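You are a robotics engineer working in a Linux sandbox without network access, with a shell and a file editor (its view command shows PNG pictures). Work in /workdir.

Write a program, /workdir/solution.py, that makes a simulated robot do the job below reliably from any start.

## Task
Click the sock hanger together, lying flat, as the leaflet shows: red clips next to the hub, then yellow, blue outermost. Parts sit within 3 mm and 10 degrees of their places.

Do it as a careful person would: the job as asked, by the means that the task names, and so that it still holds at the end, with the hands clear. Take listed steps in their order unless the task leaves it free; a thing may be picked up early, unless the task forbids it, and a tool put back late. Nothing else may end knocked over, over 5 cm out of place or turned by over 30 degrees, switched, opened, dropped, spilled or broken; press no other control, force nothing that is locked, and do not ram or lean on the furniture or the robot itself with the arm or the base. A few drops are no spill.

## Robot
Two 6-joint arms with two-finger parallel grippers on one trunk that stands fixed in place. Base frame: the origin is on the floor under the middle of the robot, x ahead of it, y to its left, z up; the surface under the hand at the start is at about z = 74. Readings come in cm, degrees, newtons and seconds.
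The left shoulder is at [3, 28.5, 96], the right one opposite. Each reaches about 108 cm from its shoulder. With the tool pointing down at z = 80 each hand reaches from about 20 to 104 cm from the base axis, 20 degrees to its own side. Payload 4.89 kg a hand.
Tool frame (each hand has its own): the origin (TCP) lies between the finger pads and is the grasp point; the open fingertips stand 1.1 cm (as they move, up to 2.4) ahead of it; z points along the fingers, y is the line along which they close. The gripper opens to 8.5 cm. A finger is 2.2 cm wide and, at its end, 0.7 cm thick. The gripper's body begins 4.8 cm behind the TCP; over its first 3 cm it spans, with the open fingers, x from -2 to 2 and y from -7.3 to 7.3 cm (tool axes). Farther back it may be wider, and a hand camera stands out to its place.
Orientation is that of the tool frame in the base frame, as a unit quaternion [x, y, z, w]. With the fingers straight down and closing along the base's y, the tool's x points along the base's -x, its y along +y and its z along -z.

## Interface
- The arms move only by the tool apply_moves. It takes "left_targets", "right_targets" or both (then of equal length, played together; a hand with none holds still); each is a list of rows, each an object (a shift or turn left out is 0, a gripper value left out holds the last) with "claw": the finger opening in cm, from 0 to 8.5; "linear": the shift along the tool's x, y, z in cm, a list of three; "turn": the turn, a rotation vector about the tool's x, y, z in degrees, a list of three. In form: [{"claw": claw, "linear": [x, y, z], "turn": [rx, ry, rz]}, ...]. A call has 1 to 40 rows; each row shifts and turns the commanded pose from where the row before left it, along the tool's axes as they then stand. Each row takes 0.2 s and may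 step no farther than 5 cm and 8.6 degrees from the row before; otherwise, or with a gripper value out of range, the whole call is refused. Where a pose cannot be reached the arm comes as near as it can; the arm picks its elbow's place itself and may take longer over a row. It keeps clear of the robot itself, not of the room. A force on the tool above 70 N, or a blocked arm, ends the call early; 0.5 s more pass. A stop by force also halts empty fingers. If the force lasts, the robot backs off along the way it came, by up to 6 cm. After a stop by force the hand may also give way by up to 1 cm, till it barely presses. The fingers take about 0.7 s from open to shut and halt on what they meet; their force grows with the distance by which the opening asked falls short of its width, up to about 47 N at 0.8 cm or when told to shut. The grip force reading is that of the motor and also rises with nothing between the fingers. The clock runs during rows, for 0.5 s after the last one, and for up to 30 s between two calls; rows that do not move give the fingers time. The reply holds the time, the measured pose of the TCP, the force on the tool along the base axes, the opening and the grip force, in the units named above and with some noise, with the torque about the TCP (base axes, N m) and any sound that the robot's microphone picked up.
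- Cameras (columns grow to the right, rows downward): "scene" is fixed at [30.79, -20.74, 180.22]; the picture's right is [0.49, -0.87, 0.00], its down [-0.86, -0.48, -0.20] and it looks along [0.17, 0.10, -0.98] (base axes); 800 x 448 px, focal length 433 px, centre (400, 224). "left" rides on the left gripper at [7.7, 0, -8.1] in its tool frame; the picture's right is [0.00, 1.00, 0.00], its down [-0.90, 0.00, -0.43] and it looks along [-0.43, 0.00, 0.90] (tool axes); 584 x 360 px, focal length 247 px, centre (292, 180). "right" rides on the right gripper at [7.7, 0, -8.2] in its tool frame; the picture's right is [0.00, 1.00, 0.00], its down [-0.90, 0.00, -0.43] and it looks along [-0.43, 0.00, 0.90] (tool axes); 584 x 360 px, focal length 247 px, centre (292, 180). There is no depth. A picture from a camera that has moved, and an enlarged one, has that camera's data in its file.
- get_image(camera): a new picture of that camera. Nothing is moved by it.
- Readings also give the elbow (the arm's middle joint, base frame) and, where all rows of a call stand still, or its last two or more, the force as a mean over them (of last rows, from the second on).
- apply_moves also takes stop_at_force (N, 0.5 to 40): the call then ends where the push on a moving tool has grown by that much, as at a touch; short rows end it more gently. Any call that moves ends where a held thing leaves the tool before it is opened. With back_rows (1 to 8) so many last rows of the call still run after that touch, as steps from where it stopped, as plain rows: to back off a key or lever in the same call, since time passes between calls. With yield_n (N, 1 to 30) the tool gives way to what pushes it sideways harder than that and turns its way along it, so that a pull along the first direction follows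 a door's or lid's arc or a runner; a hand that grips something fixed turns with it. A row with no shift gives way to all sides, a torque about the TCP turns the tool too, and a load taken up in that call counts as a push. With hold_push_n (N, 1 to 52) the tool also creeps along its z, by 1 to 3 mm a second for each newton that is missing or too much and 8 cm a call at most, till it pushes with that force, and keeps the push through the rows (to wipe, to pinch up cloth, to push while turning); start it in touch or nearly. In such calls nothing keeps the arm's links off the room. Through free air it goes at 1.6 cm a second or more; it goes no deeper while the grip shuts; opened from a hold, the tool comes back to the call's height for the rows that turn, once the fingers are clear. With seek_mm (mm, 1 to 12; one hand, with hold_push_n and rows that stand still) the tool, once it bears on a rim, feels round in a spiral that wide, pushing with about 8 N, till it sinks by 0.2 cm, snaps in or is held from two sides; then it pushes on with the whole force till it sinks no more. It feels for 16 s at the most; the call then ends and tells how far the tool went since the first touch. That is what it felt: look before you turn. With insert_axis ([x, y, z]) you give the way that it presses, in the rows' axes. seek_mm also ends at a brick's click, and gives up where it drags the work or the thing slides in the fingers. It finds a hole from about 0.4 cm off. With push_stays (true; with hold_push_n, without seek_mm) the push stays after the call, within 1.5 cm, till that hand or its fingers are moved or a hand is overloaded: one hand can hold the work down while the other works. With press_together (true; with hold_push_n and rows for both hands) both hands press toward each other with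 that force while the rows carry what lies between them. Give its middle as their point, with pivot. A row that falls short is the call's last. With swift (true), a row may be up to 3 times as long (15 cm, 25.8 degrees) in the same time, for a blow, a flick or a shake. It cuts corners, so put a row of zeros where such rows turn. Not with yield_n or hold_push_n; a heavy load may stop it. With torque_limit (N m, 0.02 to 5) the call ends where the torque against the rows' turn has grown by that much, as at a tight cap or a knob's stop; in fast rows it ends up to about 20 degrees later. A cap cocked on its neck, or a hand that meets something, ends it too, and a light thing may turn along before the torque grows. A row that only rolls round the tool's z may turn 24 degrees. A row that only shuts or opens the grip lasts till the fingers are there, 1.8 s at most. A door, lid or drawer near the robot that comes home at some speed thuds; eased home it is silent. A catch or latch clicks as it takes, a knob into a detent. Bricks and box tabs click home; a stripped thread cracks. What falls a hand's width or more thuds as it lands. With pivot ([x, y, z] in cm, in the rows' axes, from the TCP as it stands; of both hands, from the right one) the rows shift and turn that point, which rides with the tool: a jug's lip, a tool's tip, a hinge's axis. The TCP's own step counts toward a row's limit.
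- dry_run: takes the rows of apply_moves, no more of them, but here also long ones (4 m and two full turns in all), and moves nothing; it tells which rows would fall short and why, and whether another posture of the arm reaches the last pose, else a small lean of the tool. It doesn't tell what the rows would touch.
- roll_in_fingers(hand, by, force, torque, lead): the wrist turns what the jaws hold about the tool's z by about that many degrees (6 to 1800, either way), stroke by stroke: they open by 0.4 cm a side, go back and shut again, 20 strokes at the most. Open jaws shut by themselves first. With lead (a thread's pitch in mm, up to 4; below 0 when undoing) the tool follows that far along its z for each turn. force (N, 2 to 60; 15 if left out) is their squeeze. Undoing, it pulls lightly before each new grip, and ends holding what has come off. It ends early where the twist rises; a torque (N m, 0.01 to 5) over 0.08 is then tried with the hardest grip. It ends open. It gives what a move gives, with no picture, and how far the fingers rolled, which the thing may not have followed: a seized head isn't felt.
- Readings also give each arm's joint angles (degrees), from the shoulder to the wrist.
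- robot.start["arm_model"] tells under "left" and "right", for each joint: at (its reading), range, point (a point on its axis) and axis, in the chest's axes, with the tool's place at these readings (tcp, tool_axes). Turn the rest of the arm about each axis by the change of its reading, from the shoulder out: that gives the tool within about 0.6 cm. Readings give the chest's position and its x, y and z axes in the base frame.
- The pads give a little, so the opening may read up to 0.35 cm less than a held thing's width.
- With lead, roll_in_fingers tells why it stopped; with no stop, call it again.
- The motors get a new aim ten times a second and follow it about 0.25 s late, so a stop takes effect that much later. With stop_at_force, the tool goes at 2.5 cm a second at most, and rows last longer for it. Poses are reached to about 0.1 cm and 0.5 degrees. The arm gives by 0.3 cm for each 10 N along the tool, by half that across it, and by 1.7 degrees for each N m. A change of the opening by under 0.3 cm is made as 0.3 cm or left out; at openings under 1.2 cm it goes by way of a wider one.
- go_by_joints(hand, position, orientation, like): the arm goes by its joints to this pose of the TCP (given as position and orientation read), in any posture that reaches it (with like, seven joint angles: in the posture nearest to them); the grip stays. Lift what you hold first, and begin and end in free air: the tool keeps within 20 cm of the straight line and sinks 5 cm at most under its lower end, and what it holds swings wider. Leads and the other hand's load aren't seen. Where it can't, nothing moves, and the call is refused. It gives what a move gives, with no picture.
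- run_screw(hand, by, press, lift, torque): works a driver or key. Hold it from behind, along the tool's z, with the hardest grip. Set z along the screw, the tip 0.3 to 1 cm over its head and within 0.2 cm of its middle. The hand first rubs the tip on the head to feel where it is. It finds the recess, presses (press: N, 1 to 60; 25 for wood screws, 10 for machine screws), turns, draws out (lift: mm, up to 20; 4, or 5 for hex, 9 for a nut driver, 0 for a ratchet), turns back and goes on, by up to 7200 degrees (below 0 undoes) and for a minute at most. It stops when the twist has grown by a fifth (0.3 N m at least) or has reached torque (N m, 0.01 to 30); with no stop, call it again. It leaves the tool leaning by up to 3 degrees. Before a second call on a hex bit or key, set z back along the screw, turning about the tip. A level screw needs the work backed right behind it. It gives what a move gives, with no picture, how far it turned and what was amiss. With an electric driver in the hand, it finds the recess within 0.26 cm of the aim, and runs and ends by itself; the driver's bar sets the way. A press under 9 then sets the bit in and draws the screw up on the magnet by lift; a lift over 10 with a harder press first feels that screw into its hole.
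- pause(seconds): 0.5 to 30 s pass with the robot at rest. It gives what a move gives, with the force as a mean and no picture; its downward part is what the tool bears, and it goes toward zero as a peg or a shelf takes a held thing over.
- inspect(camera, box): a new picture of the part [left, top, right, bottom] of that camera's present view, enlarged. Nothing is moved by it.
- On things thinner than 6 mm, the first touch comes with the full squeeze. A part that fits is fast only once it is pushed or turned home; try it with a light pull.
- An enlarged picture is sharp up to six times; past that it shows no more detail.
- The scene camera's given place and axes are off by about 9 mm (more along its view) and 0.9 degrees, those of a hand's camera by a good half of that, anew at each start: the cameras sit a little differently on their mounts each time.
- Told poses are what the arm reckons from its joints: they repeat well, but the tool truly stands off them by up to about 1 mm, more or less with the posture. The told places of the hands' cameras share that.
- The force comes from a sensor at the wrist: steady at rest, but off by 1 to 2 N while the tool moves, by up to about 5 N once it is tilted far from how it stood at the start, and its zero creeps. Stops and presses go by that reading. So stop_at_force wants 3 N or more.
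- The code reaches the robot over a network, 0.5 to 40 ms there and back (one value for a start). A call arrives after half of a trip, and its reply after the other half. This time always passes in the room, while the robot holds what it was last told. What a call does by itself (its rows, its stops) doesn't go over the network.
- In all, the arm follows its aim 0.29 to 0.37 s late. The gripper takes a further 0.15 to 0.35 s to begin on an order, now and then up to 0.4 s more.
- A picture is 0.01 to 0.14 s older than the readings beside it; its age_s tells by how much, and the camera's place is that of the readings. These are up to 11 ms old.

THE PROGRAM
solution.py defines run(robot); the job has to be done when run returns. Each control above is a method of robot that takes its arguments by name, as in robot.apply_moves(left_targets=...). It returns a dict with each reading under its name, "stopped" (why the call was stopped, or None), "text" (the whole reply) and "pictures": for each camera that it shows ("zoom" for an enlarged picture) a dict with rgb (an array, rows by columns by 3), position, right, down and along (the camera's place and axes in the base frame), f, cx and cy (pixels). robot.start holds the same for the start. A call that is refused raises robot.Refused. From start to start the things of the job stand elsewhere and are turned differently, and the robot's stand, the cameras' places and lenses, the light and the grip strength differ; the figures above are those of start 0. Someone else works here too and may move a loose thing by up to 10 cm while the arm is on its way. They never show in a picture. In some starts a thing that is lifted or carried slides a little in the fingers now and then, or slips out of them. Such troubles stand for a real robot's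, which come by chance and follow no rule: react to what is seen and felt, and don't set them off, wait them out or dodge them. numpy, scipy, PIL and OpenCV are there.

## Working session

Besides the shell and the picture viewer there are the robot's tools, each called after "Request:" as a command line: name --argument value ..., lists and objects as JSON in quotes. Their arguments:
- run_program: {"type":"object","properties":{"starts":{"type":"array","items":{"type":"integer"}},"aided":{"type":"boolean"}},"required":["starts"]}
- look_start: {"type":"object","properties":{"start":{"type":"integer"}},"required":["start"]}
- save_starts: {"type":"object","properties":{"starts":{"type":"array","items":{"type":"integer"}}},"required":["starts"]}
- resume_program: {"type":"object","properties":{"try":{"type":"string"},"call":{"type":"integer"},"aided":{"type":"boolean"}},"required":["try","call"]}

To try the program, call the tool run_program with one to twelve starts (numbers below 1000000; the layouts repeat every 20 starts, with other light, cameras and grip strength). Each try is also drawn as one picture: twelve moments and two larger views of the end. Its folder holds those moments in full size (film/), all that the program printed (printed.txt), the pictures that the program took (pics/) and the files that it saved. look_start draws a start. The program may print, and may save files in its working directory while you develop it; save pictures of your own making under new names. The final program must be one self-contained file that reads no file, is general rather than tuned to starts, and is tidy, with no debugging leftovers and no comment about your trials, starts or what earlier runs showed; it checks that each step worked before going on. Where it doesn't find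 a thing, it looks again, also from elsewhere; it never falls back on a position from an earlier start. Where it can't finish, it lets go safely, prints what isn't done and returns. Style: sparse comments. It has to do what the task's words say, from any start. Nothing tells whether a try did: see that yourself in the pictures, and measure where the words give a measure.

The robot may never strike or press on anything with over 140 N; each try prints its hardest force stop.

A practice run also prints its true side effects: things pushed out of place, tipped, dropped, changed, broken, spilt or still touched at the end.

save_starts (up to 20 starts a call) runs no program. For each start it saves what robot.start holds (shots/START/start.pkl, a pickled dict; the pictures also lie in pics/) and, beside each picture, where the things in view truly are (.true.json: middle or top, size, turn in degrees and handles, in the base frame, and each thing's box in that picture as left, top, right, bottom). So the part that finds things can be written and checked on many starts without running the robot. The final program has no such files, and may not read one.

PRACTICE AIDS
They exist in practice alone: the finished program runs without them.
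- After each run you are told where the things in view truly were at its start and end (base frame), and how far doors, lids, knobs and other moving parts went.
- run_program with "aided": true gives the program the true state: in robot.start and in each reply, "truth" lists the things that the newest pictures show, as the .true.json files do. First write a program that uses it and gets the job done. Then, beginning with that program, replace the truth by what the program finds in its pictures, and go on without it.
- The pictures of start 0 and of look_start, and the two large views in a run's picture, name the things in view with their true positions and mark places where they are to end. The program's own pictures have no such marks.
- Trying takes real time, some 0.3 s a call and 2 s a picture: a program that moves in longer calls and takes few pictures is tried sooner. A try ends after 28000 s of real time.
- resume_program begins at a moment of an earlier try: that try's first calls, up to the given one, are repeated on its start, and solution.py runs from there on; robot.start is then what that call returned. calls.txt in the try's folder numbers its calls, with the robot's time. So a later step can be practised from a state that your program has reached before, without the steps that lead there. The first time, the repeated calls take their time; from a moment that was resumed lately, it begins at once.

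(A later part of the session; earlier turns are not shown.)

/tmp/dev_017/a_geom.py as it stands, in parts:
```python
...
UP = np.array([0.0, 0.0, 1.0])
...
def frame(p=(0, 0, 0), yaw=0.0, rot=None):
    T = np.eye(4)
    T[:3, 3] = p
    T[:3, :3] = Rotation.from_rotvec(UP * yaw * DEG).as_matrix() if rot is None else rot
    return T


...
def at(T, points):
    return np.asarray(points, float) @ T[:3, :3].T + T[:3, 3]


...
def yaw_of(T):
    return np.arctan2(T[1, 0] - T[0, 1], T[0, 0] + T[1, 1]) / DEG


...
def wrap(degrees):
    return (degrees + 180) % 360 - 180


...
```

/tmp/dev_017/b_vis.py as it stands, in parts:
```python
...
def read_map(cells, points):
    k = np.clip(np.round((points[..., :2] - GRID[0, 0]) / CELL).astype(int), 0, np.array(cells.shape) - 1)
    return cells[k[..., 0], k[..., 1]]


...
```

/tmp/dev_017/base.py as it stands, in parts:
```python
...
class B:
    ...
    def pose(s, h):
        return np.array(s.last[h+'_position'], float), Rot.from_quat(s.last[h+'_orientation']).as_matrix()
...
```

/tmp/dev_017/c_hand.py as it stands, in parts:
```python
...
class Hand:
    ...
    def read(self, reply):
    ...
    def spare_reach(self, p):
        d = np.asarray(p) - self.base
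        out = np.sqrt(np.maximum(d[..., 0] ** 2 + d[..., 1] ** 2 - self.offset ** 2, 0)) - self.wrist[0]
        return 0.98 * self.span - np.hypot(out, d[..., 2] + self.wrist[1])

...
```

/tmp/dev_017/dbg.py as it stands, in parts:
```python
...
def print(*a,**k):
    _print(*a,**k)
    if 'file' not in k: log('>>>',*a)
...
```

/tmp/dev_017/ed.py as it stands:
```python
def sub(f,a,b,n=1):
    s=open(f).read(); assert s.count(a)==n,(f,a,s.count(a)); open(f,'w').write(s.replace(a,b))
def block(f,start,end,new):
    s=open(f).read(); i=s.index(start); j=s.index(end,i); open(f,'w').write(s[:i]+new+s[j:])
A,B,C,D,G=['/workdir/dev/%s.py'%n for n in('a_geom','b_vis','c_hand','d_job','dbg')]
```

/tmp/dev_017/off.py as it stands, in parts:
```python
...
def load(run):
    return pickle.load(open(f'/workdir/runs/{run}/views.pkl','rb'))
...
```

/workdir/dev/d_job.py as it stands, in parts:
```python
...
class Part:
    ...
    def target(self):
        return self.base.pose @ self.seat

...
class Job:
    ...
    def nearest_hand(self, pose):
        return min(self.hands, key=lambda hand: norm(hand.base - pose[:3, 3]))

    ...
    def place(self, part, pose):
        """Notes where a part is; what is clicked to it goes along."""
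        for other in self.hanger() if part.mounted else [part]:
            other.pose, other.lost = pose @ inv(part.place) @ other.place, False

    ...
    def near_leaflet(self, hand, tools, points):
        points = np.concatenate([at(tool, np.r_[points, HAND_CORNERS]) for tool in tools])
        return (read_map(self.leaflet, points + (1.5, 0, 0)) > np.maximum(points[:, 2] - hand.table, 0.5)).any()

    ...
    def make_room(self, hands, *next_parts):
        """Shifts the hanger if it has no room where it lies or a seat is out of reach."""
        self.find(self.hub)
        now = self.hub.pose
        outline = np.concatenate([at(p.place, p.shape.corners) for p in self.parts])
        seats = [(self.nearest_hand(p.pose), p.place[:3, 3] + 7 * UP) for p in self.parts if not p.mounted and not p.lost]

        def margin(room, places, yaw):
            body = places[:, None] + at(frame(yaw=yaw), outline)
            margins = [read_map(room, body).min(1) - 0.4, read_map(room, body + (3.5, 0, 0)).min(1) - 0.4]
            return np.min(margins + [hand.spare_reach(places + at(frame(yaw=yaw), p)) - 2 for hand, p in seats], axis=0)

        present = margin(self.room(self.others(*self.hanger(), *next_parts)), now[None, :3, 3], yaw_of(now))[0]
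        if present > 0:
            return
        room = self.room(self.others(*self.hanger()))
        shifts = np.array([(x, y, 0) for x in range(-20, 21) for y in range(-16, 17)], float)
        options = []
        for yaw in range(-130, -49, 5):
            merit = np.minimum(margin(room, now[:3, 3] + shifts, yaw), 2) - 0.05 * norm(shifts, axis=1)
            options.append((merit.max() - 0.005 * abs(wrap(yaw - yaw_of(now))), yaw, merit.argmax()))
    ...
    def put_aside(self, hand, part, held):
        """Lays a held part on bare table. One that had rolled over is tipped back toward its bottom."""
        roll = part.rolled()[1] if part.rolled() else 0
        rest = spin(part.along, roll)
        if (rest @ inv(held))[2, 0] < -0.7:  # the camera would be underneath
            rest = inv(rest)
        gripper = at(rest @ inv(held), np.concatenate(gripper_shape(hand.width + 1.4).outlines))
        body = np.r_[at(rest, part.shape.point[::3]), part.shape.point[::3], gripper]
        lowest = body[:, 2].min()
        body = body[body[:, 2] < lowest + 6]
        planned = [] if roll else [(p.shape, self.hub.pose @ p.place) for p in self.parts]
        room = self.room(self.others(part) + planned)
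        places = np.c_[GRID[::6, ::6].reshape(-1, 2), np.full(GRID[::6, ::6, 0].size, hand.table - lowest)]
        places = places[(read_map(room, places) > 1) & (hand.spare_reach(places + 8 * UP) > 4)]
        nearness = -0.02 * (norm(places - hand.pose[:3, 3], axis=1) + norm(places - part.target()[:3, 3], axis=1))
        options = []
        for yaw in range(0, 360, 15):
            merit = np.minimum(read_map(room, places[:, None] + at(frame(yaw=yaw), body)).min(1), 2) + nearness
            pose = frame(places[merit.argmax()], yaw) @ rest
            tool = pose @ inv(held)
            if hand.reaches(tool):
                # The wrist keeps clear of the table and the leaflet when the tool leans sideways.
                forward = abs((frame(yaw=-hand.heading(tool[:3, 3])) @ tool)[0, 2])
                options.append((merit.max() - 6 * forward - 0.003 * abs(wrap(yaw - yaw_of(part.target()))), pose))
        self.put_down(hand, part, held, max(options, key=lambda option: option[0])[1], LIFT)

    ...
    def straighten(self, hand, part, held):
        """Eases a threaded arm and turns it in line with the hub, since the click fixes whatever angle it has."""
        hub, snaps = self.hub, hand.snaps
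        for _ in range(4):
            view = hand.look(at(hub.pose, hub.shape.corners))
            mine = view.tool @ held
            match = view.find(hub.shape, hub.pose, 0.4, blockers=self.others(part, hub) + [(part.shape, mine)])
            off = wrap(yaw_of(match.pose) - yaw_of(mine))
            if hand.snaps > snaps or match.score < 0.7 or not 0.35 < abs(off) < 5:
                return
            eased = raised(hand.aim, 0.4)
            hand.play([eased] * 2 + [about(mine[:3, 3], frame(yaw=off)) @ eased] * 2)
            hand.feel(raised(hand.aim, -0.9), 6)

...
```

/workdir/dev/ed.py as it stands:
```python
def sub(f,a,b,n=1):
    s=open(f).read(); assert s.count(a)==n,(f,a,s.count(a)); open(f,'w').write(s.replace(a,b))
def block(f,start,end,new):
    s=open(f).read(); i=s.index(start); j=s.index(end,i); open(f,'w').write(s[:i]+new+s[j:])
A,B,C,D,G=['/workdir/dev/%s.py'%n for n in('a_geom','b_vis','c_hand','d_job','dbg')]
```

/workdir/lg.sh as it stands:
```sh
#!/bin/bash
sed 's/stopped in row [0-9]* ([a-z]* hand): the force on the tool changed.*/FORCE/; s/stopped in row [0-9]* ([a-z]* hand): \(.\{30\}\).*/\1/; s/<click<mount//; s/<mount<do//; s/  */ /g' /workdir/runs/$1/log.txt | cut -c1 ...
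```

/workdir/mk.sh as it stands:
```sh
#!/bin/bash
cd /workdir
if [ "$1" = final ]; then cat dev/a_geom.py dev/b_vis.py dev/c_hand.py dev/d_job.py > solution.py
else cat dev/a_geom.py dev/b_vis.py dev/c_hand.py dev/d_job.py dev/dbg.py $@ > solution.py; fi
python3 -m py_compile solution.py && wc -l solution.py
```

```bash
cd /workdir && for s in 114 43 4 110 116 135; do echo == $s; W=150 ./lg.sh 020_start$s | grep -E "straighten|THREAD|REL|MOUNTED" | sed 's/<click//; s/<_do//; s/<thread//; s/<mount//' | cut -c1-125; done
```

```text
== 114
 THREAD True above seat [0.01 0.01 0.09 | 0.0 -0.2 -0.3]
 ov027 straighten hub score 0.93 n 239 moved [0.03 0.08 -0.00 | -0.1 0.1 1.1] at [61.65 5.87 73.91] yaw -54.1 tilt 0.2
 t88 l straighten [63.58 3.12 77.43] yaw -54 miss [-0.03 -0.03 0. ] F [ 0. -0.6 -0.8] w 2.2 
 t90 l feel<straighten [63.58 3.13 77.09] yaw -54 miss [-0.03 -0.02 0.56] F [ 0. 0.1 -0.3] w 2.2 FORCE
 ov028 straighten hub score 0.92 n 229 moved [0.04 0.01 0.03 | 0.2 0.1 0.2] at [61.59 5.83 73.94] yaw -55.0 tilt 0.2
 t91 l straighten [63.57 3.11 77.47] yaw -54 miss [ 0.01 -0.01 -0.02] F [ 0.2 -0.2 -0.8] w 2.2 
 t92 l feel<straighten [63.57 3.1 77.07] yaw -54 miss [ 0.01 -0.02 0.48] F [ 0.5 -0.3 0.7] w 2.2 FORCE
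 ov029 straighten hub score 0.92 n 232 moved [0.03 -0.00 0.02 | 0.2 0.1 0.1] at [61.58 5.83 73.94] yaw -55.0 tilt 0.2
 t94 l straighten [63.54 3.14 77.46] yaw -55 miss [-0.02 0.05 -0.01] F [-0.1 -0.4 -1.1] w 2.2 
 t96 l feel<straighten [63.54 3.14 77.07] yaw -55 miss [-0.02 0.05 0.5 ] F [ 0.2 -0.5 0.3] w 2.2 FORCE
 ov030 straighten hub score 0.92 n 236 moved [-0.02 0.04 0.01 | 0.2 0.1 0.7] at [61.58 5.89 73.93] yaw -54.4 tilt 0.3
 t97 l straighten [63.62 3.17 77.46] yaw -54 miss [ 0.06 0.02 -0.01] F [-0.3 -0.2 -0.4] w 2.2 
 t99 l feel<straighten [63.62 3.18 77.06] yaw -54 miss [0.06 0.03 0.49] F [0.5 0.2 0.8] w 2.2 FORCE
MOUNTED right arm real 133
 THREAD True above seat [0.04 0.04 0.13 | 0.1 -0.1 0.1]
 ov038 straighten hub score 1.00 n 49 moved [0.01 0.07 -0.00 | 0.0 0.1 -0.6] at [61.69 5.92 73.92] yaw -55.2 tilt 0.1
 t130 l straighten [59.71 8.83 77.4 ] yaw -55 miss [-0.07 0.11 -0.06] F [ 0. 0.2 -1.1] w 2.2 
 t131 l feel<straighten [59.76 8.79 77.06] yaw -55 miss [-0.02 0.07 0.5 ] F [0.5 0.1 0.3] w 2.2 FORCE
 ov039 straighten hub score 1.00 n 48 moved [-0.03 0.10 -0.00 | 0.0 0.1 -0.8] at [61.69 5.96 73.92] yaw -55.4 tilt 0.1
MOUNTED left arm real 177
>>> REL right,left [[0.17, 0.26], [0.09, 0.23]]
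== 43
 THREAD True above seat [-0.02 0.03 0.11 | -0.1 -0.3 -0.1]
 ov027 straighten hub score 0.93 n 230 moved [-0.09 -0.08 0.02 | -0.1 -0.0 -1.1] at [53.9 8.87 73.97] yaw -95.9 tilt 0.1
 t86 l straighten [53.6 5.29 77.42] yaw -96 miss [ 0. -0. 0.] F [ 0.6 -0.7 -0.2] w 2.21 
 t88 l feel<straighten [53.6 5.32 77.01] yaw -96 miss [0. 0.03 0.49] F [-0.2 -0.2 -0.2] w 2.21 FORCE
 ov028 straighten hub score 0.93 n 230 moved [-0.11 -0.05 0.01 | -0.1 0.0 -1.1] at [53.93 8.88 73.97] yaw -95.9 tilt 0.1
MOUNTED right arm real 117
 THREAD True above seat [-0.04 0.01 0.14 | 0.2 0.4 0.1]
 ov057 straighten hub score 1.00 n 49 moved [-0.11 -0.09 0.00 | -0.0 -0.2 0.7] at [53.83 8.96 73.96] yaw -95.2 tilt 0.2
 t140 l straighten [54.15 12.15 77.53] yaw -96 miss [-0.01 -0.01 -0.03] F [-0.1 -0.2 -0.7] w 2.21 
 t141 l feel<straighten [54.17 12.16 77.16] yaw -96 miss [ 0.01 -0. 0.5 ] F [0.2 0.2 1. ] w 2.21 FORCE
 ov058 straighten hub score 1.00 n 48 moved [-0.10 -0.08 0.00 | -0.0 -0.2 0.7] at [53.84 8.95 73.96] yaw -95.1 tilt 0.2
MOUNTED left arm real 185
>>> REL right,left [[0.06, 0.02], [0.05, -0.08]]
== 4
 THREAD True above seat [0.10 0.02 0.11 | -0.4 -0.1 -0.2]
 ov026 straighten hub score 0.90 n 239 moved [-0.01 0.03 0.02 | -0.3 0.2 0.3] at [63.65 6.38 73.97] yaw -86.0 tilt 0.4
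 t83 l straighten [63.81 2.84 77.45] yaw -85 miss [-0.05 0.04 0. ] F [ 0. -0.2 -0.7] w 2.21 
 t85 l feel<straighten [63.87 2.78 77.07] yaw -85 miss [ 0.01 -0.02 0.52] F [-0.3 -0.2 1.2] w 2.21 FORCE
 ov027 straighten hub score 0.91 n 246 moved [-0.02 0.05 0.00 | -0.3 0.2 0.3] at [63.67 6.39 73.96] yaw -86.0 tilt 0.4
 t86 l straighten [63.82 2.8 77.46] yaw -86 miss [-0.04 0.02 -0.01] F [-0.1 0.3 -0.9] w 2.21 
 t88 l feel<straighten [63.82 2.79 77.06] yaw -86 miss [-0.04 0.01 0.49] F [-0.5 0.1 0.7] w 2.21 FORCE
 ov028 straighten hub score 0.93 n 243 moved [-0.04 0.04 -0.01 | -0.0 0.1 0.2] at [63.66 6.41 73.95] yaw -86.2 tilt 0.1
MOUNTED right arm real 119
 THREAD True above seat [0.04 0.08 0.13 | 0.1 0.1 0.1]
 ov036 straighten hub score 1.00 n 41 moved [-0.10 0.13 -0.00 | 0.0 0.0 -0.9] at [63.83 6.5 73.96] yaw -86.9 tilt 0.0
 t116 l straighten [63.52 9.63 77.49] yaw -87 miss [-0.01 -0. -0. ] F [ 0.1 0.4 -0.2] w 2.21 
 t118 l feel<straighten [63.51 9.62 77.06] yaw -87 miss [-0.02 -0.01 0.47] F [-0.2 0.5 0.6] w 2.21 FORCE
 ov037 straighten hub score 0.98 n 46 moved [-0.11 0.10 0.00 | 0.0 -0.0 -0.9] at [63.79 6.51 73.96] yaw -86.9 tilt 0.0
MOUNTED left arm real 164
>>> REL right,left [[0.19, 0.19], [0.1, 0.19]]
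== 110
 THREAD True above seat [0.01 0.02 0.14 | -0.2 0.2 -0.1]
 ov025 straighten hub score 0.89 n 232 moved [-0.06 0.08 0.02 | -0.2 0.2 0.9] at [60.56 11.42 74.01] yaw -88.2 tilt 0.2
 t70 l straighten [60.57 7.99 77.5 ] yaw -88 miss [-0.02 0.01 -0.03] F [0.5 0.4 0.1] w 2.21 
 t72 l feel<straighten [60.58 7.96 77.13] yaw -88 miss [-0.01 -0.02 0.5 ] F [0.7 0.3 1.3] w 2.21 FORCE
 ov026 straighten hub score 0.89 n 228 moved [-0.06 0.08 0.02 | -0.1 0.2 0.7] at [60.56 11.42 74.02] yaw -88.4 tilt 0.2
MOUNTED right arm real 98
 THREAD True above seat [0.04 0.01 0.11 | -0.3 -0.2 0.2]
 ov034 straighten hub score 0.98 n 51 moved [0.00 0.04 0.00 | 0.0 -0.2 -0.4] at [60.6 11.35 74. ] yaw -88.8 tilt 0.2
 t104 l straighten [60.49 14.85 77.72] yaw -89 miss [-0.01 -0. 0.03] F [ 0.4 -0.2 -0.4] w 2.21 
 t105 l feel<straighten [60.48 14.84 77.33] yaw -89 miss [-0.02 -0.01 0.54] F [0.2 0.1 0.9] w 2.21 FORCE
 ov035 straighten hub score 0.98 n 47 moved [0.01 0.03 0.00 | 0.0 -0.2 -0.4] at [60.59 11.35 74. ] yaw -88.8 tilt 0.2
MOUNTED left arm real 145
>>> REL right,left [[0.14, 0.33], [0.15, 0.27]]
== 116
 THREAD True above seat [-0.00 0.03 0.16 | -0.0 0.4 0.1]
 ov024 straighten hub score 0.90 n 232 moved [0.15 -0.01 0.03 | -0.0 0.2 -0.8] at [67.45 8.92 74.04] yaw -70.8 tilt 0.2
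 t98 l straighten [68.65 5.95 77.53] yaw -71 miss [-0.02 0.02 -0.03] F [-0.5 -0.4 -0.3] w 2.21 
 t100 l feel<straighten [68.66 5.95 77.16] yaw -71 miss [-0.01 0.02 0.5 ] F [0.1 0. 0.4] w 2.21 FORCE
 ov025 straighten hub score 0.90 n 230 moved [0.09 0.04 0.03 | -0.1 0.2 -0.1] at [67.46 9. 74.05] yaw -70.1 tilt 0.2
 t101 l straighten [68.67 5.94 77.49] yaw -70 miss [-0.01 -0.02 -0.07] F [ 0.1 -0.2 -0.7] w 2.21 
 t103 l feel<straighten [68.67 5.95 77.16] yaw -70 miss [-0.01 -0.01 0.5 ] F [ 0.3 -0.4 0.8] w 2.21 FORCE
 ov026 straighten hub score 0.90 n 237 moved [0.10 -0.00 0.02 | -0.1 0.3 -0.9] at [67.43 8.97 74.04] yaw -70.9 tilt 0.3
 t104 l straighten [68.65 5.95 77.56] yaw -71 miss [-0. 0.01 0. ] F [-0.5 -0.2 -0.2] w 2.21 
 t106 l feel<straighten [68.66 5.96 77.15] yaw -71 miss [0.01 0.02 0.49] F [0.3 0. 1.1] w 2.21 FORCE
 ov027 straighten hub score 0.91 n 230 moved [0.09 0.02 0.01 | 0.0 0.1 -0.5] at [67.45 8.99 74.03] yaw -70.5 tilt 0.1
 t108 l straighten [68.65 5.96 77.5 ] yaw -71 miss [-0.02 -0. -0.05] F [-0.1 -0.2 -0.4] w 2.21 
 t109 l feel<straighten [68.69 5.95 77.14] yaw -71 miss [ 0.02 -0.01 0.49] F [ 0.2 -0.2 0.6] w 2.21 FORCE
MOUNTED right arm real 151
 THREAD True above seat [-0.12 0.01 0.12 | 0.1 -0.3 0.3]
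 ov042 straighten hub score 1.00 n 42 moved [-0.05 -0.03 0.00 | 0.0 -0.0 0.2] at [67.4 8.94 74.02] yaw -70.4 tilt 0.0
MOUNTED left arm real 227
>>> REL right,left [[0.04, 0.39], [-0.05, 0.31]]
== 135
 THREAD True above seat [0.00 -0.01 0.08 | -0.1 0.0 -0.2]
 ov032 straighten hub score 0.92 n 241 moved [-0.05 0.06 0.03 | -0.2 0.2 0.8] at [47.14 -0.6 74.05] yaw -82.0 tilt 0.3
 t110 l straighten [47.56 -3.66 77.66] yaw -82 miss [0. 0.01 0.01] F [ 0. -0.3 -0.6] w 2.18 
 t112 l feel<straighten [47.55 -3.65 77.26] yaw -82 miss [-0.01 0.02 0.51] F [ 0.1 -0.4 0.5] w 2.18 FORCE
 ov033 straighten hub score 0.93 n 244 moved [-0.02 0.01 0.02 | -0.1 0.2 -0.1] at [47.1 -0.63 74.05] yaw -83.0 tilt 0.3
 t113 l straighten [47.56 -3.65 77.67] yaw -83 miss [0.03 0. 0.01] F [-0.1 -0.5 -0.3] w 2.18 
 t115 l feel<straighten [47.56 -3.66 77.24] yaw -83 miss [ 0.03 -0.01 0.48] F [-0.1 -0.2 0.7] w 2.18 FORCE
 ov034 straighten hub score 0.92 n 239 moved [0.01 0.02 0.02 | -0.1 0.3 0.1] at [47.12 -0.66 74.05] yaw -82.8 tilt 0.3
MOUNTED right arm real 158
 THREAD True above seat [-0.03 0.04 0.14 | -0.3 0.0 0.1]
 ov044 straighten hub score 0.96 n 50 moved [0.00 0.07 0.00 | 0.0 -0.1 -0.8] at [47.18 -0.55 74.03] yaw -83.5 tilt 0.1
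 t153 l straighten [46.78 2.86 77.61] yaw -83 miss [-0.04 -0.02 0.02] F [-0.3 -0.4 -0.4] w 2.18 
 t154 l feel<straighten [46.8 2.87 77.2 ] yaw -83 miss [-0.02 -0.01 0.51] F [-0.5 -0.1 0.4] w 2.18 FORCE
 ov045 straighten hub score 0.88 n 51 moved [0.05 0.06 0.00 | 0.0 -0.2 -0.7] at [47.19 -0.59 74.03] yaw -83.4 tilt 0.2
MOUNTED left arm real 218
>>> REL right,left [[-0.21, 0.02], [-0.15, 0.05]]
```

```bash
cd /workdir && python3 - <<'EOF'
exec(open('/workdir/dev/ed.py').read())
sub(D,"frame(yaw=off)) @ eased] * 2)","frame(yaw=0.8 * off)) @ eased] * 2)")
sub(D,'''        outline = np.concatenate([at(p.place, p.shape.corners) for p in self.parts])
        seats = [(self.nearest_hand(p.pose), p.place[:3, 3] + 7 * UP) for p in self.parts if not p.mounted and not p.lost]

        def margin(room, places, yaw):
            body = places[:, None] + at(frame(yaw=yaw), outline)
''','''        to_come = [p for p in self.parts if not p.mounted]
        seats = [(self.nearest_hand(p.pose), p.place[:3, 3] + 7 * UP) for p in to_come if not p.lost]

        def margin(room, places, yaw, parts=self.parts):
            body = places[:, None] + np.concatenate([at(frame(yaw=yaw) @ p.place, p.shape.corners) for p in parts])
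''')
sub(D,"now[None, :3, 3], yaw_of(now))[0]","now[None, :3, 3], yaw_of(now), to_come)[0]")
sub(D,'''"""Shifts the hanger if it has no room where it lies or a seat is out of reach."""''','''"""Shifts the hanger if the parts still to come have no room or a seat is out of reach."""''')
sub(D,'''        places = places[(read_map(room, places) > 1) & (hand.spare_reach(places + 8 * UP) > 4)]
''','''        places = places[(read_map(room, places) > 1) & (hand.spare_reach(places + 8 * UP) > 4)
                        & (places[:, 0] < self.hub.pose[0, 3] + 10)]
''')
sub(D,'''                options.append((merit.max() - 6 * forward - 0.003 * abs(wrap(yaw - yaw_of(part.target()))), pose))
''','''                risk = forward + self.near_leaflet(hand, [tool], at(held, part.shape.corners))
                options.append((merit.max() - 6 * risk - 0.003 * abs(wrap(yaw - yaw_of(part.target()))), pose))
''')
EOF
./mk.sh; du -sh /workdir/runs; df -h /workdir | tail -1
```

```text
1304 solution.py
4.7G	/workdir/runs
/dev/vda        252G  6.2G   76G   8% /
```

Request:
save_starts --starts '[200,201,202,203,204,205,206,207,208,209,210,211,212,213,214,215,216,217,218,219]'

```text
shots/200: start.pkl, pics/000_scene.true.json, pics/000_right.true.json, pics/000_left.true.json
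shots/201: start.pkl, pics/000_scene.true.json, pics/000_right.true.json, pics/000_left.true.json
shots/202: start.pkl, pics/000_scene.true.json, pics/000_right.true.json, pics/000_left.true.json
shots/203: start.pkl, pics/000_scene.true.json, pics/000_right.true.json, pics/000_left.true.json
shots/204: start.pkl, pics/000_scene.true.json, pics/000_right.true.json, pics/000_left.true.json
shots/205: start.pkl, pics/000_scene.true.json, pics/000_right.true.json, pics/000_left.true.json
shots/206: start.pkl, pics/000_scene.true.json, pics/000_right.true.json, pics/000_left.true.json
shots/207: start.pkl, pics/000_scene.true.json, pics/000_right.true.json, pics/000_left.true.json
shots/208: start.pkl, pics/000_scene.true.json, pics/000_right.true.json, pics/000_left.true.json
shots/209: start.pkl, pics/000_scene.true.json, pics/000_right.true.json, pics/000_left.true.json
shots/210: start.pkl, pics/000_scene.true.json, pics/000_right.true.json, pics/000_left.true.json
shots/211: start.pkl, pics/000_scene.true.json, pics/000_right.true.json, pics/000_left.true.json
shots/212: start.pkl, pics/000_scene.true.json, pics/000_right.true.json, pics/000_left.true.json
shots/213: start.pkl, pics/000_scene.true.json, pics/000_right.true.json, pics/000_left.true.json
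shots/214: start.pkl, pics/000_scene.true.json, pics/000_right.true.json, pics/000_left.true.json
shots/215: start.pkl, pics/000_scene.true.json, pics/000_right.true.json, pics/000_left.true.json
shots/216: start.pkl, pics/000_scene.true.json, pics/000_right.true.json, pics/000_left.true.json
shots/217: start.pkl, pics/000_scene.true.json, pics/000_right.true.json, pics/000_left.true.json
shots/218: start.pkl, pics/000_scene.true.json, pics/000_right.true.json, pics/000_left.true.json
shots/219: start.pkl, pics/000_scene.true.json, pics/000_right.true.json, pics/000_left.true.json
```

```bash
cd /workdir && cat > dev/odd.py <<'EOF'
import json,glob,sys,numpy as np
for d in sorted(glob.glob('/workdir/shots/*'),key=lambda s:int(s.split('/')[-1])):
    n=int(d.split('/')[-1])
    if n<int(sys.argv[1]): continue
    T={}
    for f in glob.glob(d+'/pics/*.true.json'):
        for t in json.load(open(f))['things']: T[(t['name'],tuple(t['centre']))]=t
    T=list(T.values()); tray={k:next((t for t in T if k+' tray' in t['name']),None) for k in('arm','clip')}
    odd=[]
    for t in T:
        if 'tray' in t['name'] or 'leaflet' in t['name']: continue
        if t['tilt'] or abs(t['centre'][2]-75.1)>0.15: odd.append((t['name'],'TILT',t['tilt'],t['centre']))
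        if t['name']=='hanger hub': continue
        k='clip' if 'clip' in t['name'] else 'arm'
        if tray[k]:
            rel=(t['yaw']-tray[k]['yaw']-(90 if 'arm' in t['name'] else 0)+180)%360-180
            if abs(rel)>2: odd.append((t['name'],rel,np.round(np.subtract(t['centre'],tray[k]['centre']),1).tolist()))
    print(n,len(T),odd)
EOF
python3 dev/odd.py 0
```

```text
0 14 []
1 14 []
2 14 []
3 14 []
4 14 []
5 14 []
6 14 [('hub cover', 41.0, [-8.0, -6.2, 0.5])]
7 14 []
8 14 [('hanger hook', 173.0, [6.9, -5.4, 0.7])]
9 14 []
10 14 []
11 14 [('hub cover', -71.0, [-8.6, -6.5, 0.5])]
12 13 []
13 13 []
14 13 []
15 14 []
16 14 []
17 14 []
18 14 [('left hanger arm', 7.0, [4.6, 6.1, 0.7])]
19 14 [('hub cover', -113.0, [-4.8, -6.1, 0.5])]
200 14 []
201 14 []
202 14 []
203 14 []
204 14 []
205 14 []
206 14 [('hub cover', 41.0, [-8.0, -6.3, 0.5])]
207 14 []
208 14 [('hanger hook', 173.0, [7.0, -5.5, 0.7])]
209 13 []
210 14 []
211 14 [('hub cover', -71.0, [-8.6, -6.5, 0.5])]
212 14 []
213 13 []
214 14 []
215 14 []
216 14 []
217 14 []
218 14 [('left hanger arm', 7.0, [4.6, 6.1, 0.7])]
219 14 [('hub cover', -113.0, [-4.8, -6.1, 0.5])]
```

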